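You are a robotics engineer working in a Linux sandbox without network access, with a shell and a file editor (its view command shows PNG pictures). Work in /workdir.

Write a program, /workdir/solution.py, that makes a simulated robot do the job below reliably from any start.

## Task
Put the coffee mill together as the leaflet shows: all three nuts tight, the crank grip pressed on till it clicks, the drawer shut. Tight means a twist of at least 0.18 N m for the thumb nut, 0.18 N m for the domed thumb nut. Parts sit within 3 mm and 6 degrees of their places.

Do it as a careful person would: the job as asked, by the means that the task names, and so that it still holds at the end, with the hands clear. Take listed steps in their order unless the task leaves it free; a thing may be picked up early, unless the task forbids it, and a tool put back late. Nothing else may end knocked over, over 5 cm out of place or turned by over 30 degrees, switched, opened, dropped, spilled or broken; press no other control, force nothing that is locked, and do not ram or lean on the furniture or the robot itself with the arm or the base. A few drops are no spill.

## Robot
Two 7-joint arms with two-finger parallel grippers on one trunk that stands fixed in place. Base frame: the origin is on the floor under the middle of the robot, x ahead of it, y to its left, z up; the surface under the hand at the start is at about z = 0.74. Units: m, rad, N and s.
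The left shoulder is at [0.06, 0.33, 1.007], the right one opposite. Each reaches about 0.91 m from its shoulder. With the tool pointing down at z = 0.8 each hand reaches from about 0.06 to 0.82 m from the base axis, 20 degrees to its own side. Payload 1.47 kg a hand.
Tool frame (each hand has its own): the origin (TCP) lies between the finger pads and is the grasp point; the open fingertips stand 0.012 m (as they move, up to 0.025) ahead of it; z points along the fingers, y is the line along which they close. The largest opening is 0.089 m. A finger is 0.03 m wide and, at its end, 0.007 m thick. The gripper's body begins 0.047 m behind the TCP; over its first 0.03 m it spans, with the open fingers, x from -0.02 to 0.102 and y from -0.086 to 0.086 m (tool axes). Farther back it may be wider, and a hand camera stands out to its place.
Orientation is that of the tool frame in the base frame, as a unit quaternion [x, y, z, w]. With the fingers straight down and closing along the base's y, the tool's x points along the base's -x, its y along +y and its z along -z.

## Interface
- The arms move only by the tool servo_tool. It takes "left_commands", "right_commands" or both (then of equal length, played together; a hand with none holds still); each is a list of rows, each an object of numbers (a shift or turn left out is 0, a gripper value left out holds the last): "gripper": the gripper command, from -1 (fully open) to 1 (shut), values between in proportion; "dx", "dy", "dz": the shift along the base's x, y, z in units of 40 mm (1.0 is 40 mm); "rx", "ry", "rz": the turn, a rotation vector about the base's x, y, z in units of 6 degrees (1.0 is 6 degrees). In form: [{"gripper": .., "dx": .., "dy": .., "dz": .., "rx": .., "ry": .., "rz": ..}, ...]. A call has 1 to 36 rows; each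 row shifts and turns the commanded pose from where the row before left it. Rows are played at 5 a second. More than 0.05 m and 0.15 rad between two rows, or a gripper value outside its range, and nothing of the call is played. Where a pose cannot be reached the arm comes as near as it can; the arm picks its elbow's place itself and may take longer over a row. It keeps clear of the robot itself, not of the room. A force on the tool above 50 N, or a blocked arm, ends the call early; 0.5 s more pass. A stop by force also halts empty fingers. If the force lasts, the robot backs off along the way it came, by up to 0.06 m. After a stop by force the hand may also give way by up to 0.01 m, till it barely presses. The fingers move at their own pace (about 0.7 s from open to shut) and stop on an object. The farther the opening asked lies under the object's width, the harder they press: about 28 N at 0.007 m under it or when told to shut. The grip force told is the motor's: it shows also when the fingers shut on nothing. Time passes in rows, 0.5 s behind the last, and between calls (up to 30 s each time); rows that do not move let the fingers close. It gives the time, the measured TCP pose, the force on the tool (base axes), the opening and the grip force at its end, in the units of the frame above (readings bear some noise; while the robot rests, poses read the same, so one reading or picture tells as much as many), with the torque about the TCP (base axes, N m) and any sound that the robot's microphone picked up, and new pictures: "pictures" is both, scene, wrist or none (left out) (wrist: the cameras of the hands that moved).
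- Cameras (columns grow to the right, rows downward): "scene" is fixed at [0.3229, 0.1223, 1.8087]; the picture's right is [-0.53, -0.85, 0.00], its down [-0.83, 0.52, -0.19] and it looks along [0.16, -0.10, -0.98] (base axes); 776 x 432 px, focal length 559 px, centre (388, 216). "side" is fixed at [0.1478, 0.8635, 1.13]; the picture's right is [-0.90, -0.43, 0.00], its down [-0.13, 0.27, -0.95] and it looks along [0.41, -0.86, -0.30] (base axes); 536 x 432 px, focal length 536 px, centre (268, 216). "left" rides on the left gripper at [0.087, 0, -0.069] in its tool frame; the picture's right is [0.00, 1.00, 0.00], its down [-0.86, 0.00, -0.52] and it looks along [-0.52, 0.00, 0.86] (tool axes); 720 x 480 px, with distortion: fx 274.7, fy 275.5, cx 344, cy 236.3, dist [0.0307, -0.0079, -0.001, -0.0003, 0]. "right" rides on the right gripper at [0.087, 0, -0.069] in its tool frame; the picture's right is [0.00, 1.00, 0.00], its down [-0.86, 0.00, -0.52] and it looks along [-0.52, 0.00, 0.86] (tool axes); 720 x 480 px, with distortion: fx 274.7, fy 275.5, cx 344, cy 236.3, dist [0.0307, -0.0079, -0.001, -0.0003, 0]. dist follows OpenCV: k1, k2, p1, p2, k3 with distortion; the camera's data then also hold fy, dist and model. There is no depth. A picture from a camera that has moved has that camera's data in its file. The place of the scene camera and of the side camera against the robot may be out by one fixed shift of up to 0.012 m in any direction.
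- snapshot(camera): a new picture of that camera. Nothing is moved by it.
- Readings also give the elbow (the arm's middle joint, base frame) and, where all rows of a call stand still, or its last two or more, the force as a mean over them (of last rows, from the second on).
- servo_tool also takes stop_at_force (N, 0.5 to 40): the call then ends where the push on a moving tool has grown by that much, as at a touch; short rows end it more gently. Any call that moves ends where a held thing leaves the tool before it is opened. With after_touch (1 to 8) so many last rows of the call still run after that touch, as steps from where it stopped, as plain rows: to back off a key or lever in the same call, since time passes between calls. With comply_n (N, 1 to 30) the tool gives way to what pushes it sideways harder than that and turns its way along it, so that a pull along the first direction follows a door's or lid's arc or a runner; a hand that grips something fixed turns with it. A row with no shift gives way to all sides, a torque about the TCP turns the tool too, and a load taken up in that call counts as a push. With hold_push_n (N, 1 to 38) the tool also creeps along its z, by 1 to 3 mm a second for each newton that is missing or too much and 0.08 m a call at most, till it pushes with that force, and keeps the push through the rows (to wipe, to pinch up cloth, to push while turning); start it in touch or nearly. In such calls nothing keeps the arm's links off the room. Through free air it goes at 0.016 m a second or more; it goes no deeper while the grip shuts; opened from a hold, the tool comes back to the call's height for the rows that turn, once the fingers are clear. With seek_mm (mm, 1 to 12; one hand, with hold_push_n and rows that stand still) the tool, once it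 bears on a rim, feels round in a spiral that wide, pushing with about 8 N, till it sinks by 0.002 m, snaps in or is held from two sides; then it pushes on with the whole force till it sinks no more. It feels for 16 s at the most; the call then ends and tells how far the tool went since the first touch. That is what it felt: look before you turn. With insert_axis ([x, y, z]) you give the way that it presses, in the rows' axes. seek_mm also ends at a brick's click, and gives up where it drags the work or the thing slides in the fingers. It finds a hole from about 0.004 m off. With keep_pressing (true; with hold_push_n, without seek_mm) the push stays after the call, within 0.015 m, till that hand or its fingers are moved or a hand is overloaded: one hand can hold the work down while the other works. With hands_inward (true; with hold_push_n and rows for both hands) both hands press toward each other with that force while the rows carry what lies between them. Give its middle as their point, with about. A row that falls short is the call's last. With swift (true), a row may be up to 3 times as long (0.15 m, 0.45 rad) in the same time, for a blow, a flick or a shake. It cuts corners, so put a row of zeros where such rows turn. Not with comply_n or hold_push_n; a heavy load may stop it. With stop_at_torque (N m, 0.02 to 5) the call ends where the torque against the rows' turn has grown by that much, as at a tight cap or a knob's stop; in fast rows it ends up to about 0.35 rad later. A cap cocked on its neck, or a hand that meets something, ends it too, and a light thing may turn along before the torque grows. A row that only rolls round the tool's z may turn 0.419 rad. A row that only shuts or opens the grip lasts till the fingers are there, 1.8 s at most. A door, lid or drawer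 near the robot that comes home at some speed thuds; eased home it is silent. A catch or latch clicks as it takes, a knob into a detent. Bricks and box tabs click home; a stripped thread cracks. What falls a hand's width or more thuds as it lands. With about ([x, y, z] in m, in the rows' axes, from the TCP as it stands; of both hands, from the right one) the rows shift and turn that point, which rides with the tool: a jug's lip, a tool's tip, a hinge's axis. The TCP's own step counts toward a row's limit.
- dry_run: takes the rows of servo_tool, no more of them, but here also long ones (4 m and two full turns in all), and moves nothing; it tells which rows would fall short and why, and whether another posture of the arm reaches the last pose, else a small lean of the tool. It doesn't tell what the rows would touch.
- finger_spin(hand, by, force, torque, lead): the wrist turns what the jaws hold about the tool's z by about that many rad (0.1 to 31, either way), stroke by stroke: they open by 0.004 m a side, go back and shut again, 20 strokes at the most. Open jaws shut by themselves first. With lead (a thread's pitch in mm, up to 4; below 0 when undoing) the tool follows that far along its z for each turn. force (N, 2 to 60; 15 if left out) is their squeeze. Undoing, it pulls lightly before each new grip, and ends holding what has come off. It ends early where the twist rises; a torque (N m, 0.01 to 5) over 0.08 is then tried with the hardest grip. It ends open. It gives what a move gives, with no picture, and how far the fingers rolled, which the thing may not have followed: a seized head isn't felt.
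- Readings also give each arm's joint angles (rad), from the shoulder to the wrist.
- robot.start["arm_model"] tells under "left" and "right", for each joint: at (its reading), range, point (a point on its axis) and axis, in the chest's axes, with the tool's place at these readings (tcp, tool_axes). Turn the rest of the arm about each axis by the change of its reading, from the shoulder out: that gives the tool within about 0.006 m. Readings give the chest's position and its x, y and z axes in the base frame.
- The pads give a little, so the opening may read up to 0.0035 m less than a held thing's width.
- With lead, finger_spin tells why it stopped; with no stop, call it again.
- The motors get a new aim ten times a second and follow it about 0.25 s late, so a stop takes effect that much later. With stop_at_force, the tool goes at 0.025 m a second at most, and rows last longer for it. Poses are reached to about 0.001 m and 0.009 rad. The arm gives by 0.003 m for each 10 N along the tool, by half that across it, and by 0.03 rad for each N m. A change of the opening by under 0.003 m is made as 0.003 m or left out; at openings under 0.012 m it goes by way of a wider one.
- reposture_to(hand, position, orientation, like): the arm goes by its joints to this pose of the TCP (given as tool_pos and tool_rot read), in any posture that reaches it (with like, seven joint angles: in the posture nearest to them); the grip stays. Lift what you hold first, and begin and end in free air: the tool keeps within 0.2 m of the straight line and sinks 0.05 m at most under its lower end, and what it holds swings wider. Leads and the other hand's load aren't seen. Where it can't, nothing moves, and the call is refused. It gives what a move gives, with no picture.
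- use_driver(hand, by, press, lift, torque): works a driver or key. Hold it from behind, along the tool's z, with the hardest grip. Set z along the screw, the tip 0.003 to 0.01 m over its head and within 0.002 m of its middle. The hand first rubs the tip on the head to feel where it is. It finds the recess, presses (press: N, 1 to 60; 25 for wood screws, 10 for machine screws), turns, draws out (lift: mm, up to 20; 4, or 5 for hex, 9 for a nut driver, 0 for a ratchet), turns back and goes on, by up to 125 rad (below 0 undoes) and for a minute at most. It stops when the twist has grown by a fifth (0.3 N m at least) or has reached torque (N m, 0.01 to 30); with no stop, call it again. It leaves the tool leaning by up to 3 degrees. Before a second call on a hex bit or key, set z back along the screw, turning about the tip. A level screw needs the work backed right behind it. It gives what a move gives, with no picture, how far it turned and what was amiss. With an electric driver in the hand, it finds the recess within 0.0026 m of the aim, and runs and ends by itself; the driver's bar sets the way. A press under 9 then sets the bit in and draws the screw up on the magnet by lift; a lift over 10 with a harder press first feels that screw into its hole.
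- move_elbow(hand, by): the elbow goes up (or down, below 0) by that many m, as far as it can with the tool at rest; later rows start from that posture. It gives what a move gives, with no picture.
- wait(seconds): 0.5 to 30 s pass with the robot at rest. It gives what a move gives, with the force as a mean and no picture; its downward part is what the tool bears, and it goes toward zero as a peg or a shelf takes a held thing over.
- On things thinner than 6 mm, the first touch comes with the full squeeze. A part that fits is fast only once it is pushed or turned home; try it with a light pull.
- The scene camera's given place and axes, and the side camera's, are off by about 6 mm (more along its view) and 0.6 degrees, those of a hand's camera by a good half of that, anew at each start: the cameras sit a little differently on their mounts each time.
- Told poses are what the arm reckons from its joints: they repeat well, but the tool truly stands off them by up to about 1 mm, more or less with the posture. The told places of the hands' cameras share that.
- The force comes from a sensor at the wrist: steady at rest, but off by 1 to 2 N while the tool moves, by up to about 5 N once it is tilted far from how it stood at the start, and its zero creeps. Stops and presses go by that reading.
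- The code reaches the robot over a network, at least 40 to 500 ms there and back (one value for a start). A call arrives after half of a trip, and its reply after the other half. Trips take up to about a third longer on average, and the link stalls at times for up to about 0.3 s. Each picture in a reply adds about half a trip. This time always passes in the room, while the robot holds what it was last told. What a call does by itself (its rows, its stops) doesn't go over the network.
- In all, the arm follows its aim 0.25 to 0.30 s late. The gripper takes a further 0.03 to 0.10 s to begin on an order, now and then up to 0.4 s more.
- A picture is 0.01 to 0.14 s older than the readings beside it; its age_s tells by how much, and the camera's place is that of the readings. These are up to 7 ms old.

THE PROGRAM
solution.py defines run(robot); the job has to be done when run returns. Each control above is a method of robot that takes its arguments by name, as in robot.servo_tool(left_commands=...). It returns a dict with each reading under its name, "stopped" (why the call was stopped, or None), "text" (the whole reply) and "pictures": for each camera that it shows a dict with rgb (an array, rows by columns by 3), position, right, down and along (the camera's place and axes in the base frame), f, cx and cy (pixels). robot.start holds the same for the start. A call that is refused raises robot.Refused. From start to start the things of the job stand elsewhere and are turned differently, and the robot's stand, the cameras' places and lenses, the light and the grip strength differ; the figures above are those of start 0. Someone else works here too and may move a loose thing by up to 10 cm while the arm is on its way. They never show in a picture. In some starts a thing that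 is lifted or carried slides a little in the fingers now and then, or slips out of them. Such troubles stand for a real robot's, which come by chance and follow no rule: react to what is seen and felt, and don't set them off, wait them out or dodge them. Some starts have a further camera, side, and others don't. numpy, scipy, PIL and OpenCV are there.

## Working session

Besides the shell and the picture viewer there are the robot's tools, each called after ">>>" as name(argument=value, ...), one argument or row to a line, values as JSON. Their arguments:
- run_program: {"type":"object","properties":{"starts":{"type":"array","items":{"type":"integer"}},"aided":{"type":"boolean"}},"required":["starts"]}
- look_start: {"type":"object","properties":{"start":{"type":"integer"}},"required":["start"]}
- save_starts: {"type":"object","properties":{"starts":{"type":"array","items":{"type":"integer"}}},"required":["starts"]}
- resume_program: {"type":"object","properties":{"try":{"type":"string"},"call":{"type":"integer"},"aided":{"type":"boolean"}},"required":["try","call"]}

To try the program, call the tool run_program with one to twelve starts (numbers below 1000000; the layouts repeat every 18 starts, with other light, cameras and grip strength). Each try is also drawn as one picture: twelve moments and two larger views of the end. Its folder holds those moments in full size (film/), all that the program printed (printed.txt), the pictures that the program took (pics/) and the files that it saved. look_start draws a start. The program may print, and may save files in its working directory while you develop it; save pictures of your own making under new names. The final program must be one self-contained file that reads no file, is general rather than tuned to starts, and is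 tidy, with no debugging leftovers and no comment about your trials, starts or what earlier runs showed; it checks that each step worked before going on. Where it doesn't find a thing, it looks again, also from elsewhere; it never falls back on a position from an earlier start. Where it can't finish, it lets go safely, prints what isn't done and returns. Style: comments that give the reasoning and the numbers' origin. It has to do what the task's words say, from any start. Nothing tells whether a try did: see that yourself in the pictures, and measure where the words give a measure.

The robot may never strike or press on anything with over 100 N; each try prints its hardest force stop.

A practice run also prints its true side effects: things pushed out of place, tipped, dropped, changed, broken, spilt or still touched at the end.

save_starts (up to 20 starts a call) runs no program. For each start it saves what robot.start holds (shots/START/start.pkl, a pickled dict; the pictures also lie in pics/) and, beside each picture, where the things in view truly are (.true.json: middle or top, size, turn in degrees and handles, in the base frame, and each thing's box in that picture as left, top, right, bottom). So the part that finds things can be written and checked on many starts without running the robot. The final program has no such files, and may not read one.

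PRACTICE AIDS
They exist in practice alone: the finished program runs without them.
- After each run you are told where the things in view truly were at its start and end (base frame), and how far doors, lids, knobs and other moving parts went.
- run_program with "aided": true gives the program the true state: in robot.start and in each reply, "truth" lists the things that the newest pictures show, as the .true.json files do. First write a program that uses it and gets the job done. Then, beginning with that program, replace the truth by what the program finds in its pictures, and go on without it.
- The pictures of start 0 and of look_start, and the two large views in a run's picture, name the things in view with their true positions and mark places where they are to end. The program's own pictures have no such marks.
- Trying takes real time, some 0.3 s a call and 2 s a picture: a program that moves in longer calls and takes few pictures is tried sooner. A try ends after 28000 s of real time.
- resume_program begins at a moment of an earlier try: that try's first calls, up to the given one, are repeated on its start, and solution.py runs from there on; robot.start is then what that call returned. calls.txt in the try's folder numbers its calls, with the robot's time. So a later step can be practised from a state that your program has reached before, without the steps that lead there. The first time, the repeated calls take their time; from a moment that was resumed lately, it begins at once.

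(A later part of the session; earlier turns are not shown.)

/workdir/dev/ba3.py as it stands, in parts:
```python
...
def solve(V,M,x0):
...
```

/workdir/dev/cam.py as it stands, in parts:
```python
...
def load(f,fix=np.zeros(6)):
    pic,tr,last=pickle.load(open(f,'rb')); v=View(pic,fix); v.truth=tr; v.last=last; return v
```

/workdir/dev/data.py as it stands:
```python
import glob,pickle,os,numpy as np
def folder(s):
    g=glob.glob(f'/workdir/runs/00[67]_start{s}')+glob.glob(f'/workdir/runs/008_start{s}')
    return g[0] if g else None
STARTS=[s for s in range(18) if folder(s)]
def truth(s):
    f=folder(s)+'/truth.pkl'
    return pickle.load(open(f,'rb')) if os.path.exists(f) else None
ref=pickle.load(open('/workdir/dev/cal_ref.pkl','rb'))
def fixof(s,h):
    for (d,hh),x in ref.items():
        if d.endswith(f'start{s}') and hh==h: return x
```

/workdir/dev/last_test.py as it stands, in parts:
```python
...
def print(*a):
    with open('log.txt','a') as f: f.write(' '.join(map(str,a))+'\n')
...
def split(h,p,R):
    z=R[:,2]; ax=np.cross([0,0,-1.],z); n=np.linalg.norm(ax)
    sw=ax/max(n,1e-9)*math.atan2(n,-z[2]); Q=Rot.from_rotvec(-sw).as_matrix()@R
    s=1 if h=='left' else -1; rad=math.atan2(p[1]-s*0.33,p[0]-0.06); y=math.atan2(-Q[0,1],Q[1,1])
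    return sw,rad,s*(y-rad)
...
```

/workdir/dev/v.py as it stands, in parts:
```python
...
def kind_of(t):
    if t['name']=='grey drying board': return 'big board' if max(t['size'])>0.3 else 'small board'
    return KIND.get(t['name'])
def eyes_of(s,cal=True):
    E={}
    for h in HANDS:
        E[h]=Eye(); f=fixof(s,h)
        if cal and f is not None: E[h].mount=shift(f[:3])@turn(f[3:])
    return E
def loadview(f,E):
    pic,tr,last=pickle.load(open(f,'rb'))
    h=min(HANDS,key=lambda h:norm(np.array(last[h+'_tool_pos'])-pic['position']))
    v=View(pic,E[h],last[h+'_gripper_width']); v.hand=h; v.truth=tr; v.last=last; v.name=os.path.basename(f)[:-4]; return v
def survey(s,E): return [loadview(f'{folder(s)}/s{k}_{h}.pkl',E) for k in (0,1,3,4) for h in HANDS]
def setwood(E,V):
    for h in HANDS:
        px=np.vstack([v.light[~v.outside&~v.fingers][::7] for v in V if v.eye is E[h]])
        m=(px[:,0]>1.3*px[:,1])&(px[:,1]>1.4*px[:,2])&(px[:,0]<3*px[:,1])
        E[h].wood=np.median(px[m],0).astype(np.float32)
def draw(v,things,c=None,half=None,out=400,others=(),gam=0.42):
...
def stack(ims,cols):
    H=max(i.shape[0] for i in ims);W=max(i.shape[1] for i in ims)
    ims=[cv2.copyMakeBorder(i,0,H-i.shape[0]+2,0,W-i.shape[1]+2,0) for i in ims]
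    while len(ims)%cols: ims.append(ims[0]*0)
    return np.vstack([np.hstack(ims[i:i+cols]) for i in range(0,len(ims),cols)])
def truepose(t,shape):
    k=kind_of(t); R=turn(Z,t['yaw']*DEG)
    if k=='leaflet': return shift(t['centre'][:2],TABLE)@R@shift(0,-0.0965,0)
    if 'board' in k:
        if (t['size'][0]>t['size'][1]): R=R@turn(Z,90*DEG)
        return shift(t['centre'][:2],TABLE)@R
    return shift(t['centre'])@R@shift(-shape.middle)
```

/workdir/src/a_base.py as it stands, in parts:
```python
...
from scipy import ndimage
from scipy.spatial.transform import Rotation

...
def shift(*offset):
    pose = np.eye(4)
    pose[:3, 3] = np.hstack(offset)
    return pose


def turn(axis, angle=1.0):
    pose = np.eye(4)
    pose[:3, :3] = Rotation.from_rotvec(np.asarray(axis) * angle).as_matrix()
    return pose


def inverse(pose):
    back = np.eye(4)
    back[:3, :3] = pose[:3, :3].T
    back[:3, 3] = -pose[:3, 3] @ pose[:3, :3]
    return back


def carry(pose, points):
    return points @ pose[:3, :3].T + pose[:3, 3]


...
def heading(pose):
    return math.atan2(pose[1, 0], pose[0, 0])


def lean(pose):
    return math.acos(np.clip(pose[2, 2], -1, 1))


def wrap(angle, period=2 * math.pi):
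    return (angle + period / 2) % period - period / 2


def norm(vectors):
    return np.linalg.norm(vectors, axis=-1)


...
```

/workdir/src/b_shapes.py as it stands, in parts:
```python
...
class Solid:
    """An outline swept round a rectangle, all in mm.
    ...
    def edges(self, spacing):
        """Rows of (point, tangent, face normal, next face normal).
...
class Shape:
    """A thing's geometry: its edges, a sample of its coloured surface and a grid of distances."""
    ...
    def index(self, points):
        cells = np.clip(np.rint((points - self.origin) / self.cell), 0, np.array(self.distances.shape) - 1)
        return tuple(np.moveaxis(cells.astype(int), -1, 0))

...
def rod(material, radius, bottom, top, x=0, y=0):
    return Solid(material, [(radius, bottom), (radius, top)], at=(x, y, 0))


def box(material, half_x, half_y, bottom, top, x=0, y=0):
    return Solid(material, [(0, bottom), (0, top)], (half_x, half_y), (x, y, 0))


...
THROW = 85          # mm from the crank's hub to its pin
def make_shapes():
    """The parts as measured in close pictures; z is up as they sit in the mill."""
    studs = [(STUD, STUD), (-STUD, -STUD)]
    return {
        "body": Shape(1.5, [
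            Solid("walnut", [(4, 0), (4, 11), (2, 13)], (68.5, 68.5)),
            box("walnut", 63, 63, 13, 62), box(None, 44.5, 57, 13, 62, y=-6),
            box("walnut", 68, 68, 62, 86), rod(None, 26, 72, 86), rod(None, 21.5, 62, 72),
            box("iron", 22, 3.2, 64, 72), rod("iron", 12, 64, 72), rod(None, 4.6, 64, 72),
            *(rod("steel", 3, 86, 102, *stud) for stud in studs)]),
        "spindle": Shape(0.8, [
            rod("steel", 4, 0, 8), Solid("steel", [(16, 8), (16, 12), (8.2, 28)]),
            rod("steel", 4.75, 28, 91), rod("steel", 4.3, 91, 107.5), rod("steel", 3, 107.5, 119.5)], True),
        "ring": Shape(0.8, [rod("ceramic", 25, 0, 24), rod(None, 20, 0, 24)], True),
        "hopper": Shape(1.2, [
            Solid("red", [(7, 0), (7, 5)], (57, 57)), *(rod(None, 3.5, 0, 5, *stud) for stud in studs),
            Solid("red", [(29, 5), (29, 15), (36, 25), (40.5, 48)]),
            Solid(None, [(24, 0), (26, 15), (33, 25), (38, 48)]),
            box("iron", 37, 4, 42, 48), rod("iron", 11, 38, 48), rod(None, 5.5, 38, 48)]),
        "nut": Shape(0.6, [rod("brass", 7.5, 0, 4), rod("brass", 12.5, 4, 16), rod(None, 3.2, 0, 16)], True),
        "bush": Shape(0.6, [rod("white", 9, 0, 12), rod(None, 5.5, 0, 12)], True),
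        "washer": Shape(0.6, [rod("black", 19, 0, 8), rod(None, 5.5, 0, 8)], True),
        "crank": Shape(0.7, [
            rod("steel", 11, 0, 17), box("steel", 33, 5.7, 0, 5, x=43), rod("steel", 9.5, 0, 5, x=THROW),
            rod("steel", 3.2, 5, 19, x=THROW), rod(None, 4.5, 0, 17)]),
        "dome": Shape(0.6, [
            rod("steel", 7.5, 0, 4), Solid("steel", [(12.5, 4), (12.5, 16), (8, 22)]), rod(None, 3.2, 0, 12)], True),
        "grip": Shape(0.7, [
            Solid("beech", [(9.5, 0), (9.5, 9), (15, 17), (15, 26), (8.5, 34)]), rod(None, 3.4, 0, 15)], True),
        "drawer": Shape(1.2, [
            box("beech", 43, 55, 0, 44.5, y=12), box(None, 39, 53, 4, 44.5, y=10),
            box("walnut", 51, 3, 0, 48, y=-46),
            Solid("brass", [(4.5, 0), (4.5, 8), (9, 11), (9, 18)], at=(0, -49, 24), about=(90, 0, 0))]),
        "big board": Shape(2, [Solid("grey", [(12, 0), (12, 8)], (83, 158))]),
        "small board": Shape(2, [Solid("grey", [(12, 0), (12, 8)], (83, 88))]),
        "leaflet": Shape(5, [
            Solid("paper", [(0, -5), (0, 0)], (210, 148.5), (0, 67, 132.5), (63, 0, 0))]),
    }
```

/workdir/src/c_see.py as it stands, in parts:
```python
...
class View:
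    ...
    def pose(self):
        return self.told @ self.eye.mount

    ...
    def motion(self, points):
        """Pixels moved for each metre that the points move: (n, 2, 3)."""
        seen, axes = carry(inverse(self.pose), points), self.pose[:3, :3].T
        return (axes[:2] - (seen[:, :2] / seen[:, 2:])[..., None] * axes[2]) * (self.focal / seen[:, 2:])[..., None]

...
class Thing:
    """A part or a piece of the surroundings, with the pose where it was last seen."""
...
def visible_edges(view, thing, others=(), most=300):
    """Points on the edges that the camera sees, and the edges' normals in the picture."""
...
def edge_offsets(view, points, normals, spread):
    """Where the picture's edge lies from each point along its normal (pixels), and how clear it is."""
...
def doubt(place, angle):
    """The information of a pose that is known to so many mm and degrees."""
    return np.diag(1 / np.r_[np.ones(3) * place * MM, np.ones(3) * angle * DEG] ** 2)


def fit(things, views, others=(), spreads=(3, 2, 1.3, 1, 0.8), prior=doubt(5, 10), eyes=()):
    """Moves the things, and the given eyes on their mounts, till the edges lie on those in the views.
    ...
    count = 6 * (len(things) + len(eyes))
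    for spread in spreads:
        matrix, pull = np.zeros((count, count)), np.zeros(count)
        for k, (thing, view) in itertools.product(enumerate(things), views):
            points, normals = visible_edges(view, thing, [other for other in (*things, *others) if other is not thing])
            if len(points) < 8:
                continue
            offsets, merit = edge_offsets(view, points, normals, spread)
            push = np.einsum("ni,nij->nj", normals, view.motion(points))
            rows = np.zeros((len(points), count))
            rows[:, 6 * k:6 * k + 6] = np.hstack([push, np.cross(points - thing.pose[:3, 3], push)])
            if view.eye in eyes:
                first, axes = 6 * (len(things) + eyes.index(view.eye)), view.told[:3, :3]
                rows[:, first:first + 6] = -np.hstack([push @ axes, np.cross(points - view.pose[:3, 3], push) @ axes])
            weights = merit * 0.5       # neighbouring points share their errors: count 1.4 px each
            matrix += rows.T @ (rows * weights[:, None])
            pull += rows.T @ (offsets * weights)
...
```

View /workdir/view/a.png

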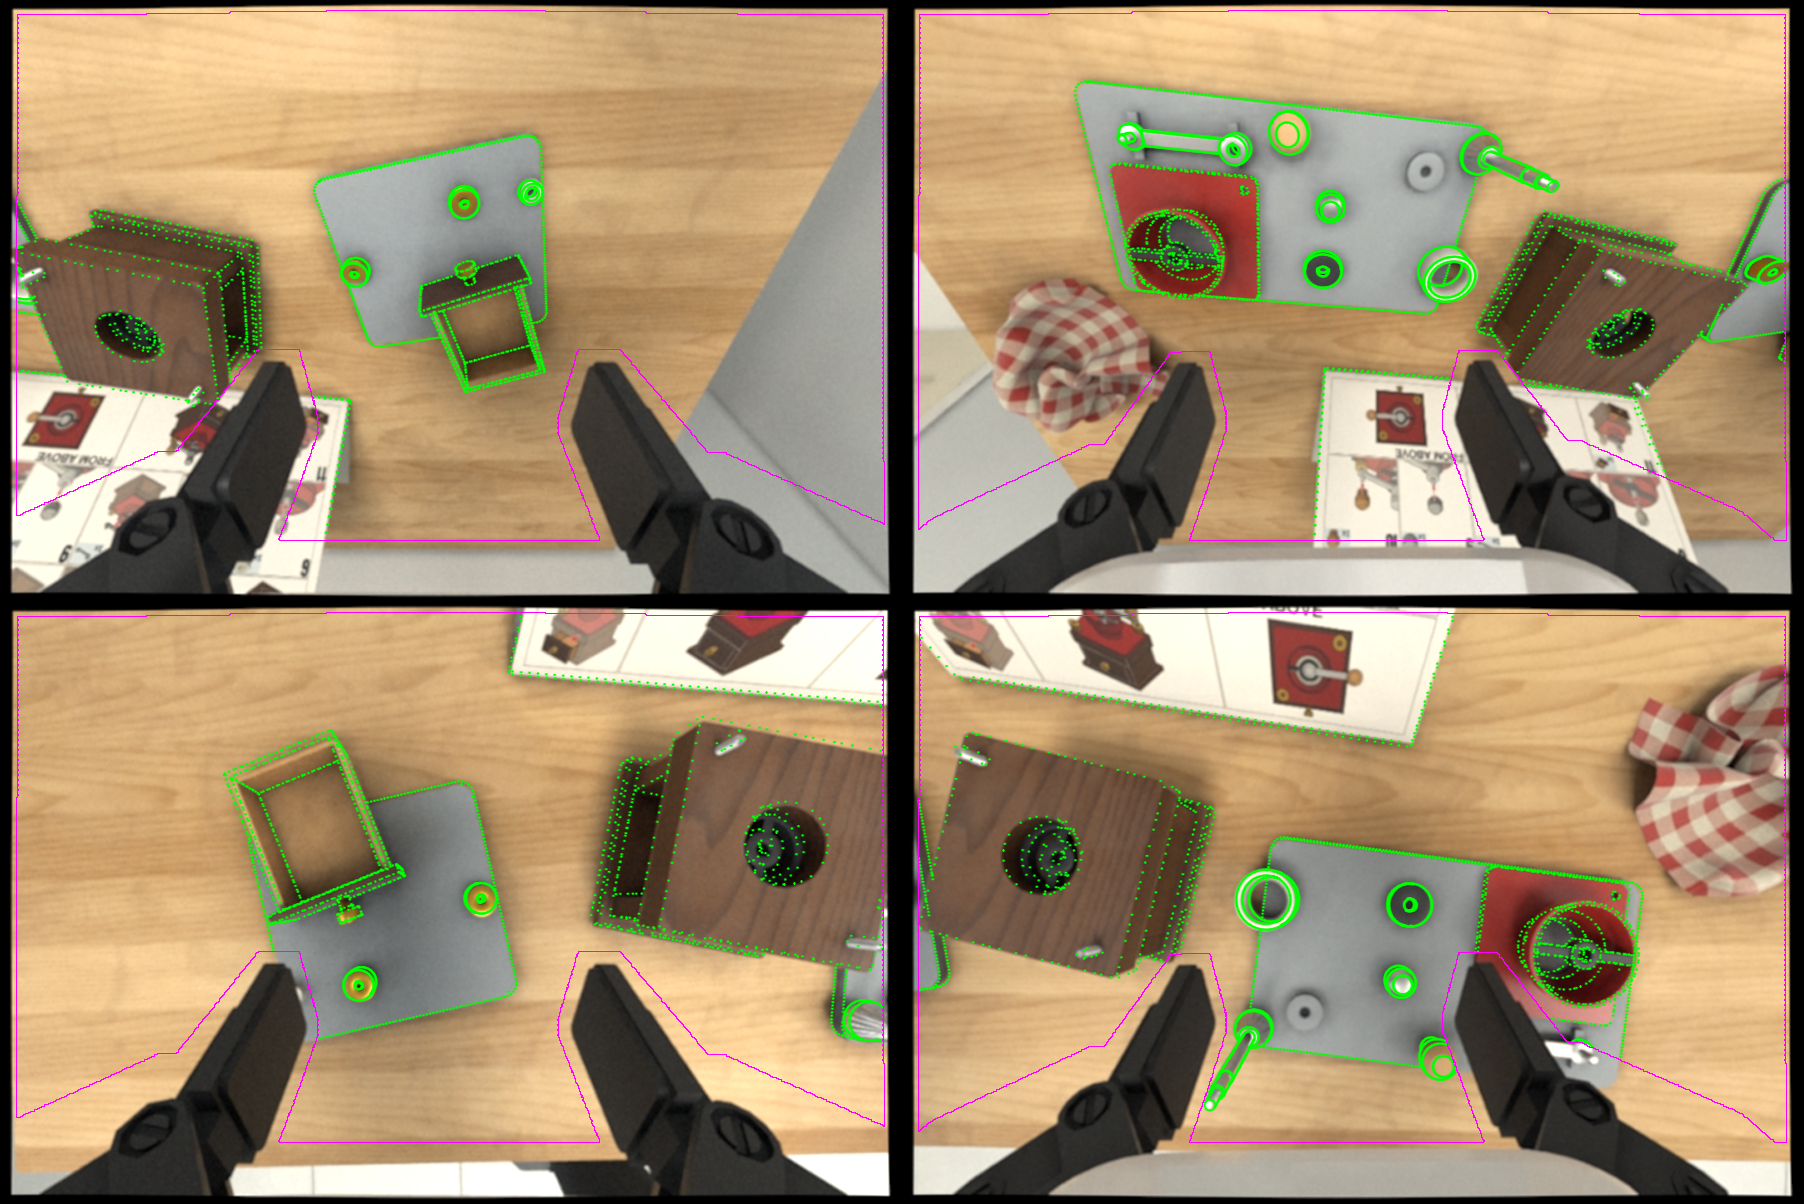

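```bash
cd /workdir; cat >> dev/v.py <<'EOF'
def shapes():
    src=open('/workdir/src/b_shapes.py').read(); f='/tmp/shapes.pkl'
    if os.path.exists(f):
        a,b=pickle.load(open(f,'rb'))
        if a==src:
            S={}
            for k,d in b.items(): S[k]=Shape.__new__(Shape); S[k].__dict__=d
            return S
    S=make_shapes(); pickle.dump((src,{k:s.__dict__ for k,s in S.items()}),open(f,'wb')); return S
S=shapes()
def closeups(s,E,t):
    n=t['name'].replace(' ','_'); fs=sorted(glob.glob(f"{folder(s)}/c_{n}_*_[01].pkl"))
    fs=[f for f in fs if os.path.basename(f)[len(n)+3:].split('_')[0].lstrip('-').isdigit() and abs(int(os.path.basename(f)[len(n)+3:].split('_')[0])-t['centre'][1]*1000)<2]
    return [loadview(f,E) for f in fs]
def true_thing(t,V):
    # the truth gives no direction of tilt: try some
    k=kind_of(t); sh=S[k]; th=Thing(k,sh,truepose(t,sh))
    if t['tilt']>1 and 'board' not in k:
        best=None
        for a in np.arange(0,360,15 if t['tilt']<170 else 360)*DEG:
            R=turn([math.cos(a),math.sin(a),0],t['tilt']*DEG); R=R@turn(Z,t['yaw']*DEG); R=R@turn(Z,wrap(t['yaw']*DEG-heading(R)))
            c=th.at(shift(t['centre'])@R@shift(-sh.middle)); sc=[]
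            for v in V:
                p,n=visible_edges(v,c)
                if len(p)>8: sc.append(edge_offsets(v,p,n,1.5)[1].mean())
            if sc and (best is None or np.mean(sc)>best[0]): best=(np.mean(sc),c)
        th=best[1]
    return th
EOF
cat > /tmp/t.py <<'EOF'
exec(open('/workdir/dev/v.py').read())
kinds=sys.argv[1].split(','); starts=list(map(int,sys.argv[2].split(','))); out=int(sys.argv[3]); ims={k:[] for k in kinds}
for s in starts:
    E=eyes_of(s); V=survey(s,E); setwood(E,V)
    for k in kinds:
        t=[t for t in truth(s) if kind_of(t)==k]; t=max(t,key=lambda t:t['tilt']); C=closeups(s,E,t); th=true_thing(t,V+C); fit([th],C+V)
        print(s,k,len(C),np.round((th.middle-t['centre'])*1000,1),round(lean(th.pose)/DEG),t['tilt'])
        ims[k]+=[draw(v,[th],out=out) for v in C]
cv2.imwrite('/workdir/view/a.png',stack(sum(ims.values(),[]),int(sys.argv[4])))
EOF
python /tmp/t.py nut,bush,dome,grip 9,16 330 4
```

```text
Traceback (most recent call last):
  File "/tmp/t.py", line 6, in <module>
    t=[t for t in truth(s) if kind_of(t)==k]; t=max(t,key=lambda t:t['tilt']); C=closeups(s,E,t); th=true_thing(t,V+C); fit([th],C+V)
                                                                                                                        ~~~^^^^^^^^^^
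  File "/workdir/src/c_see.py", line 191, in fit
    for k, (thing, view) in itertools.product(enumerate(things), views):
           ^^^^^^^^^^^^^
TypeError: cannot unpack non-iterable View object
```

View /workdir/view/a.png

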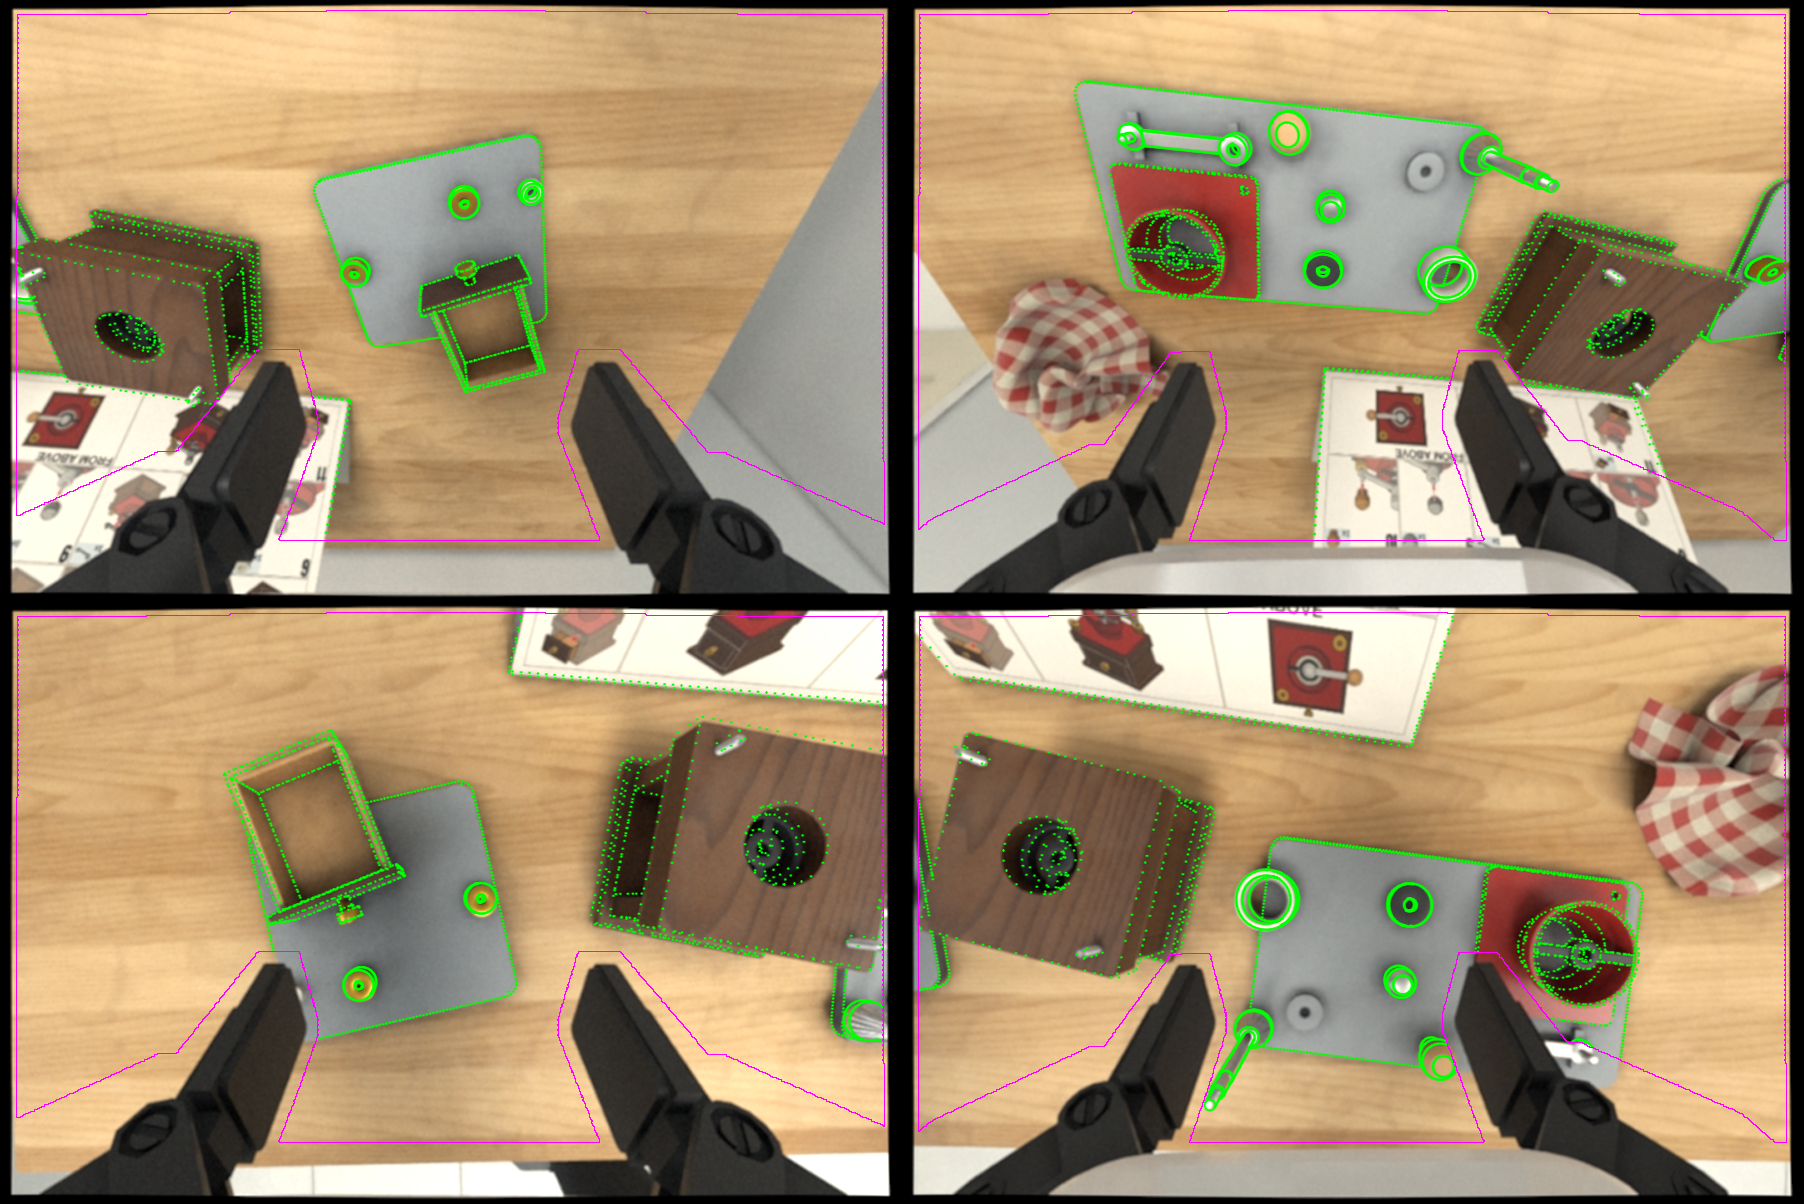

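```bash
cd /workdir; sed -i 's/for k, (thing, view) in itertools.product/for (k, thing), view in itertools.product/' src/c_see.py
cat > dev/dims.py <<'EOF'
exec(open('/workdir/dev/v.py').read())
import collections
kinds=sys.argv[1].split(',')
acc={k:collections.defaultdict(list) for k in kinds}; err={k:[] for k in kinds}
for s in [0,1,2,3,4,5,6,7,8,9,10,12,13,16,17]:
    E=eyes_of(s); V=survey(s,E); setwood(E,V)
    for t in truth(s):
        k=kind_of(t)
        if k not in kinds: continue
        C=closeups(s,E,t); th=true_thing(t,V+C)
        if 'board' in k or k=='leaflet': C=V
        if not C: continue
        fit([th],C+V,prior=doubt(0.7,3 if t['tilt'] else 0.5))
        err[k].append(np.r_[(th.middle-t['centre'])*1000,lean(th.pose)/DEG-t['tilt']])
        for v in C+(V if th.shape.radius>0.07 else []):
            p,n=visible_edges(v,th,most=3000)
            if len(p)<8: continue
            o,m=edge_offsets(v,p,n,1.3); push=np.einsum('ni,nij->nj',n,v.motion(p))@th.pose[:3,:3]*MM
            L=carry(inverse(th.pose),p); idx=__import__('scipy.spatial').spatial.cKDTree(th.shape.edges[:,0]).query(L)[1]; e=th.shape.edges[idx]; L=L*1000
            for l,ee,pu,oo,mm in zip(L,e,push,o,m):
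                tg=np.abs(ee[1]); smooth=norm(ee[2])>0
                if not th.shape.turned and tg.max()>0.9999 and not smooth:
                    a=tg.argmax(); i,j=[q for q in range(3) if q!=a]; sym=k!='drawer' and k!='crank'
                    sg=[np.sign(l[q]) if q<2 and (sym or q==(0 if k=='drawer' else 1)) else 1 for q in (i,j)]
                    key=('xyz'[a],round(l[i]*sg[0],1),round(l[j]*sg[1],1)); J=(pu[i]*sg[0],pu[j]*sg[1])
                else:
                    c=np.zeros(2)
                    if k=='crank' and l[0]>50: c=np.array([THROW,0])
                    if k in('body','hopper') and norm(np.abs(l[:2])-STUD)<5: c=np.sign(l[:2])*STUD
                    r=norm(l[:2]-c)
                    if r>45 or k=='drawer': continue
                    key=('s'+'+'*int(c.any()),round(l[2]/4)*4,0) if smooth else ('o'+'+'*int(c.any()),round(r*2)/2,round(l[2],1)); J=(pu[:2]@(l[:2]-c)/r,0 if smooth else pu[2])
                    if smooth: key=key[:2]+(int(r>12),)
                acc[k][key].append((*J,oo,mm))
for k in kinds:
    e=np.array(err[k]); print('##',k,len(e),'bias',np.round(e.mean(0),1),'sd',np.round(e.std(0),1))
    out=[]
    for key in sorted(acc[k]):
        a=np.array(acc[k][key])
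        if len(a)<(150 if key[0][0]!='s' else 80): continue
        J=a[:,:2]; W=a[:,3]; M=J.T@(J*W[:,None]); x=np.linalg.solve(M+np.eye(2)*np.trace(M)*0.01,J.T@(a[:,2]*W))
        out.append(f"{key[0]}{key[1]:g},{key[2]:g}:{x[0]:+.1f},{x[1]:+.1f}({W.mean():.1f})")
    print(' '.join(out))
EOF
(python dev/dims.py nut,bush,dome,grip,washer,ring,spindle > /tmp/o1 2>&1 &  python dev/dims.py body,hopper,crank,drawer > /tmp/o2 2>&1; wait); cat /tmp/o1 /tmp/o2
```

```text
## nut 30 bias [-0.3 -0.  -0.3  0.5] sd [0.6 0.6 0.4 0.7]
o3,0:+0.3,-0.3(0.8) o3,16:+0.1,-0.1(0.9) o7.5,0:-0.4,-0.3(0.6) o7.5,4:+0.7,+0.6(0.5) o12.5,4:+0.2,+0.6(0.6) o12.5,16:-0.0,-0.2(0.8) s0,0:+0.2,+0.0(0.8) s4,0:+0.1,+0.0(0.8) s4,1:-0.1,+0.0(0.7) s8,0:+0.1,+0.0(0.9) s8,1:-0.1,+0.0(0.8) s12,0:+0.1,+0.0(0.8) s12,1:+0.0,+0.0(0.9) s16,0:+0.1,+0.0(0.9) s16,1:+0.0,+0.0(0.8)
## bush 15 bias [-0.4  0.  -0.4  0.3] sd [0.8 0.5 0.3 0.4]
o5.5,-0:+0.1,-0.0(0.8) o5.5,12:-0.1,-0.1(1.0) o9,0:+0.1,+0.0(0.7) o9,12:-0.2,-0.2(0.9) s0,0:-0.4,+0.0(0.5) s4,0:-0.5,+0.0(0.7) s8,0:-0.4,+0.0(0.9) s12,0:-0.2,+0.0(0.9)
## dome 15 bias [-0.2  0.  -0.2  0.5] sd [0.7 0.6 0.6 0.9]
o7.5,0:-0.3,+0.5(0.5) o7.5,4:-0.2,+0.5(0.5) o8,22:-0.1,-0.7(0.8) o12.5,4:-0.1,+0.8(0.5) o12.5,16:-0.0,+0.2(0.6) s8,1:-0.1,+0.0(0.7) s12,1:-0.1,+0.0(0.7)
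## grip 15 bias [-0.   0.1 -0.3  0.3] sd [0.8 0.7 0.3 0.3]
o8.5,34:+0.3,-0.2(0.5) o9.5,0:+0.6,+1.0(0.6) o15,17:+0.3,-0.1(0.6) o15,26:-0.0,+0.0(0.8) s20,1:-0.2,+0.0(0.8) s24,1:-0.1,+0.0(0.8)
## washer 15 bias [-0.1  0.2 -0.1  0.3] sd [0.9 0.8 0.4 0.6]
o5.5,0:+0.2,-0.3(0.7) o5.5,8:-0.0,-0.2(0.8) o19,-0:+0.4,+1.3(0.8) o19,8:+0.1,-0.1(0.8) s4,0:-0.1,+0.0(0.8) s4,1:+0.2,+0.0(0.9)
## ring 15 bias [-0.4  0.2 -0.3 -0. ] sd [0.7 0.6 0.3 1. ]
o20,0:-0.0,-2.3(0.3) o20,24:+0.3,+0.4(0.8) o25,0:-0.5,+0.6(0.6) o25,24:-0.3,-0.2(0.9) s0,1:-0.5,+0.0(0.6) s4,1:-0.4,+0.0(0.7) s8,1:-0.4,+0.0(0.8) s12,1:-0.3,+0.0(0.8) s16,1:-0.1,+0.0(0.9) s20,1:-0.1,+0.0(0.9) s24,1:-0.0,+0.0(0.9)
## spindle 15 bias [-0.1 -0.  -0.3  0.4] sd [0.5 0.8 0.6 0.4]
o3,107.5:-0.1,-0.1(0.4) o3,119.5:-0.1,-0.2(0.3) o4.5,28:+0.1,-0.6(0.6) o4.5,91:+0.1,-0.2(0.5) o4.5,107.5:+0.0,-0.3(0.5) o5,91:-0.1,-0.1(0.5) o8,28:-0.2,-0.4(0.6) o16,8:-0.0,+0.0(0.6) o16,12:-0.1,-0.7(0.5) s12,1:-0.1,+0.0(0.5) s28,0:-0.1,+0.0(0.6) s32,0:-0.2,+0.0(0.6) s36,0:-0.3,+0.0(0.5) s40,0:-0.3,+0.0(0.5) s44,0:-0.2,+0.0(0.6) s48,0:-0.2,+0.0(0.6) s52,0:-0.2,+0.0(0.6) s56,0:-0.2,+0.0(0.6) s60,0:-0.2,+0.0(0.6) s64,0:-0.1,+0.0(0.6) s68,0:-0.2,+0.0(0.6) s72,0:-0.1,+0.0(0.6) s76,0:-0.1,+0.0(0.7) s80,0:-0.1,+0.0(0.7) s84,0:-0.1,+0.0(0.7) s88,0:-0.1,+0.0(0.7) s92,0:+0.1,+0.0(0.7) s96,0:+0.1,+0.0(0.7) s100,0:+0.2,+0.0(0.6) s104,0:+0.1,+0.0(0.6) s108,0:+0.1,+0.0(0.5) s112,0:+0.0,+0.0(0.5) s116,0:+0.1,+0.0(0.5)
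## body 15 bias [-0.3  0.   0.2  0.2] sd [0.6 0.7 0.4 0.1]
o4.5,64:+0.6,-1.3(0.4) o4.5,72:+0.4,-0.5(0.7) o12,64:-0.1,-0.1(0.4) o12,72:-0.3,-0.3(0.7) o21.5,62:+0.2,+0.0(0.4) o21.5,72:-0.3,+0.0(0.5) o26,72:+0.2,-0.8(0.4) o26,86:-0.0,-0.0(0.9) o+3,86:-0.3,+0.2(0.5) o+3,102:-0.5,-0.4(0.4) s64,1:-0.4,+0.0(0.4) s68,0:-0.1,+0.0(0.6) s68,1:-0.5,+0.0(0.5) s72,0:+0.1,+0.0(0.7) s72,1:-0.3,+0.0(0.5) s76,1:-0.6,+0.0(0.6) s80,1:-0.4,+0.0(0.7) s84,1:-0.1,+0.0(0.9) s+88,0:-0.3,+0.0(0.6) s+92,0:-0.3,+0.0(0.6) s+96,0:-0.3,+0.0(0.6) s+100,0:-0.4,+0.0(0.6) x3.2,64:-0.0,-0.2(0.3) x3.2,72:+0.0,-0.2(0.4) x63,13:-0.3,-0.2(0.4) x68,62:+0.4,+0.6(0.7) x68,86:+0.2,+0.0(0.7) x70.5,13:+0.2,+0.5(0.5) x72.5,0:-0.5,+0.1(0.5) x72.5,11:+0.0,-0.2(0.7) y22,72:-0.0,+0.6(0.4) y44.5,13:+0.6,-0.9(0.2) y63,13:-0.6,-0.1(0.5) y68,62:+0.4,+0.6(0.6) y68,86:+0.3,-0.1(0.7) y70.5,13:+0.2,+0.3(0.5) y72.5,0:-0.6,-0.6(0.5) y72.5,11:+0.1,+0.2(0.7) z22,3.2:-0.5,-0.1(0.3) z44.5,63:+0.6,-0.5(0.6) z63,63:-0.4,-0.5(0.6) z68,68:-0.4,-0.3(0.5)
## hopper 15 bias [-0.3  0.4 -0.1  0.3] sd [0.7 0.6 0.2 0.2]
o5.5,38:-0.1,-0.2(0.4) o5.5,48:-0.1,+0.1(0.8) o11,38:-0.0,+1.0(0.6) o11,48:-0.3,+0.0(0.7) o24,0:+0.4,+0.8(0.3) o26,15:+0.2,-1.2(0.7) o29,5:-0.2,-0.8(0.4) o29,15:+1.4,+0.8(0.7) o33,25:+0.4,-1.2(0.2) o36,25:-0.3,-1.2(0.6) o38,48:+0.8,-0.9(0.6) o40.5,48:-0.1,+0.3(0.7) o+3.5,0:+0.0,+1.8(0.5) o+3.5,5:+0.0,+0.1(0.9) s4,1:+0.2,+0.0(0.7) s8,1:+0.4,+0.0(0.6) s12,1:+0.4,+0.0(0.6) s16,1:+0.4,+0.0(0.7) s24,1:+0.3,+0.0(0.7) s28,1:+0.4,+0.0(0.6) s32,1:+0.4,+0.0(0.6) s36,1:+0.3,+0.0(0.6) s40,0:-0.6,+0.0(0.4) s40,1:+0.2,+0.0(0.6) s44,0:-0.4,+0.0(0.7) s44,1:+0.2,+0.0(0.6) s48,0:-0.2,+0.0(0.8) s48,1:+0.2,+0.0(0.6) s+0,0:-0.1,+0.0(0.8) s+4,0:-0.0,+0.0(0.8) x4,42:-0.1,+0.5(0.6) x4,48:-0.2,-1.6(0.5) x64,0:+0.2,+1.1(0.8) x64,5:+0.2,-0.3(0.8) y37,48:+1.5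,-1.0(0.3) y64,-0:+0.2,+0.0(0.9) y64,5:+0.5,-0.5(0.8) z37,4:+1.0,-0.3(0.5)
## crank 15 bias [-0.2 -0.1  0.1  0.1] sd [0.8 0.8 0.5 1. ]
o4.5,0:+0.4,-1.8(0.3) o4.5,17:-0.1,+0.7(0.9) o11,0:-0.3,-0.3(0.4) o11,17:-0.2,+0.2(0.8) o+3,5:+0.4,-0.3(0.5) o+3,19:-0.0,-0.2(0.6) o+9.5,0:+0.0,+1.7(0.7) o+9.5,5:+0.2,-0.1(0.7) s0,0:-0.4,+0.0(0.5) s4,0:-0.4,+0.0(0.6) s8,0:-0.4,+0.0(0.6) s12,0:-0.3,+0.0(0.7) s16,0:-0.2,+0.0(0.8) s+0,0:+0.1,+0.0(0.8) s+4,0:+0.2,+0.0(0.7) s+8,0:+0.4,+0.0(0.5) s+12,0:+0.1,+0.0(0.5) s+16,0:-0.2,+0.0(0.6) x5.7,0:-0.1,+1.4(0.8) x5.7,5:-0.1,-0.6(0.9) y76,5:+0.1,-0.1(0.4) z10,5.7:-0.1,-0.1(0.7) z76,5.7:+0.0,-0.1(0.7)
## drawer 15 bias [ 0.   0.1 -1.3  0.6] sd [0.5 0.8 0.6 0.7]
x-49,0:+0.5,+0.3(0.6) x-49,48:+0.2,-0.6(0.7) x-43,0:+0.4,+0.2(0.4) x-43,4:+0.2,-1.7(0.5) x-43,44.5:+0.1,+1.9(0.5) x-43,48:+0.0,+0.2(0.7) x63,4:+0.3,-1.1(0.5) x63,44.5:+0.2,-0.9(0.5) x67,0:-0.8,+0.3(0.5) x67,44.5:-0.2,-0.0(0.3) y39,4:+0.7,-0.5(0.3) y39,44.5:+0.3,-1.0(0.5) y43,0:+0.3,-0.0(0.7) y43,44.5:-0.1,-0.5(0.5) y51,0:-0.1,+1.6(0.7) y51,48:-0.2,-0.5(0.6) z39,-43:+0.6,+0.1(0.3) z39,63:+0.4,+0.0(0.4) z43,-43:+0.2,+0.8(0.5) z43,67:-0.4,-0.4(0.4) z51,-49:-0.4,+0.4(0.7) z51,-43:+0.1,+0.0(0.7)
```

```bash
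cd /workdir; python - <<'EOF'
import re
f='src/b_shapes.py'; s=open(f).read()
a=s.index('        "body": Shape'); b=s.index('        "big board"')
s=s[:a]+'''        "body": Shape(1.5, [
            Solid("walnut", [(4, 0), (4, 11), (2, 13)], (68.5, 68.5)),
            box("walnut", 62.5, 62.5, 13, 62.5), box(None, 45, 56.5, 13, 62.5, y=-6),
            box("walnut", 68.2, 68.2, 62.5, 86), rod(None, 26, 72, 86), rod(None, 21.3, 62.5, 72),
            box("iron", 21.3, 3.2, 64, 72), rod("iron", 11.7, 64, 72), rod(None, 5, 64, 72),
            *(rod("steel", 2.8, 86, 102, *stud) for stud in studs)]),
        "spindle": Shape(0.8, [
            rod("steel", 4, 0, 8), Solid("steel", [(16, 8), (16, 11.5), (8, 28)]),
            rod("steel", 4.6, 28, 91), rod("steel", 4.4, 91, 107.5), rod("steel", 3, 107.5, 119.5)], True),
        "ring": Shape(0.8, [rod("ceramic", 24.8, 0, 24), rod(None, 20.3, 0, 24)], True),
        "hopper": Shape(1.2, [
            Solid("red", [(7.2, 0), (7.2, 4.7)], (57, 57)), *(rod(None, 3.5, 0, 4.7, *stud) for stud in studs),
            Solid("red", [(29.3, 4.7), (29.6, 15), (36.3, 25), (40.6, 48)]),
            Solid(None, [(24.5, 0), (26, 14), (33.3, 24), (38.6, 48)]),
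            box("iron", 38, 3.8, 42, 46.5), rod("iron", 10.8, 38, 48), rod(None, 5.4, 38, 48)]),
        "nut": Shape(0.6, [rod("brass", 7.4, 0, 4.3), rod("brass", 12.5, 4.3, 15.7), rod(None, 3.3, 0, 15.7)], True),
        "bush": Shape(0.6, [rod("white", 8.8, 0, 11.7), rod(None, 5.5, 0, 11.7)], True),
        "washer": Shape(0.6, [rod("black", 19, 0, 7.8), rod(None, 5.5, 0, 7.8)], True),
        "crank": Shape(0.7, [
            rod("steel", 10.8, 0, 17.3), box("steel", 33, 5.6, 0.5, 4.7, x=43), rod("steel", 9.6, 0.5, 4.7, x=THROW),
            rod("steel", 3.3, 4.7, 19, x=THROW), rod(None, 4.4, 0, 17.3)]),
        "dome": Shape(0.6, [
            rod("steel", 7.3, 0, 4.3), Solid("steel", [(12.4, 4.3), (12.4, 16), (8, 21.5)]),
            rod(None, 3.3, 0, 12)], True),
        "grip": Shape(0.7, [
            Solid("beech", [(9.7, 0), (9.7, 9), (15, 17), (15, 25.8), (8.7, 33.7)]), rod(None, 3.4, 0, 15)], True),
        "drawer": Shape(1.2, [
            box("beech", 43, 55, 0, 42.5, y=12), box(None, 39.3, 53.2, 3, 42.5, y=10.2),
            box("walnut", 51, 3, 0.5, 47, y=-46),
            Solid("brass", [(4.5, 0), (4.5, 8), (9, 11), (9, 18)], at=(0, -49, 24), about=(90, 0, 0))]),
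'''+s[b:]
open(f,'w').write(s)
EOF
python /tmp/t.py nut,dome,grip 9,16 250 6 && python /tmp/t.py hopper,drawer,crank 9 1 1 >/dev/null; python /tmp/t.py nut,dome,grip 9,16 250 4 >/dev/null; cp view/a.png view/b.png;  python /tmp/t.py hopper,drawer,crank 7 420 3; python dev/dims.py drawer
```

```text
9 nut 2 [0.5 1.2 0.6] 52 51
9 dome 2 [ 0.2  0.2 -0.5] 175 173
9 grip 2 [ 0.6  0.6 -0.8] 1 0
16 nut 2 [-0.4 -0.5  0. ] 90 90
16 dome 2 [-0.2  0.4 -0.8] 4 0
16 grip 2 [ 0.4 -0.4 -0.3] 85 87
7 hopper 2 [-0.3 -0.1 -0. ] 1 0
7 drawer 2 [-0.4  0.5 -2.2] 2 0
7 crank 2 [ 0.  -0.5  0.5] 12 12
## drawer 15 bias [ 0.   0.1 -1.5  0.6] sd [0.4 0.7 0.7 0.7]
x-49,0.5:+0.6,-0.3(0.6) x-49,47:+0.1,-0.5(0.7) x-43,0.5:+0.5,-0.7(0.3) x-43,3:+0.3,-1.2(0.5) x-43,42.5:+0.0,+1.0(0.4) x-43,47:+0.1,+0.6(0.6) x63.4,3:+0.2,-0.7(0.5) x63.4,42.5:+0.0,-0.5(0.6) x67,-0:-0.7,+0.4(0.5) x67,42.5:-0.3,-0.1(0.4) y39.3,3:+0.8,-0.4(0.4) y39.3,42.5:+0.4,-1.5(0.6) y43,0:+0.2,-0.2(0.7) y43,42.5:+0.0,-0.3(0.6) y51,0.5:-0.0,+1.2(0.7) y51,47:-0.1,-0.0(0.6) z39.3,-43:+0.7,-0.0(0.3) z39.3,63.4:+0.4,-0.1(0.4) z43,-43:+0.1,+0.8(0.5) z43,67:-0.4,-0.5(0.4) z51,-49:-0.4,+0.5(0.6) z51,-43:+0.1,+0.1(0.7)
```

```bash
cd /workdir; python -c "
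import cv2,numpy as np
a=cv2.imread('view/a.png'); b=cv2.imread('view/b.png'); b=cv2.resize(b,None,fx=a.shape[0]/b.shape[0]*0.85,fy=a.shape[0]/b.shape[0]*0.85); b=cv2.copyMakeBorder(b,0,a.shape[0]-b.shape[0],0,0,0); cv2.imwrite('view/c.png',np.hstack([a,b]))"
```

```text
(no output)
```

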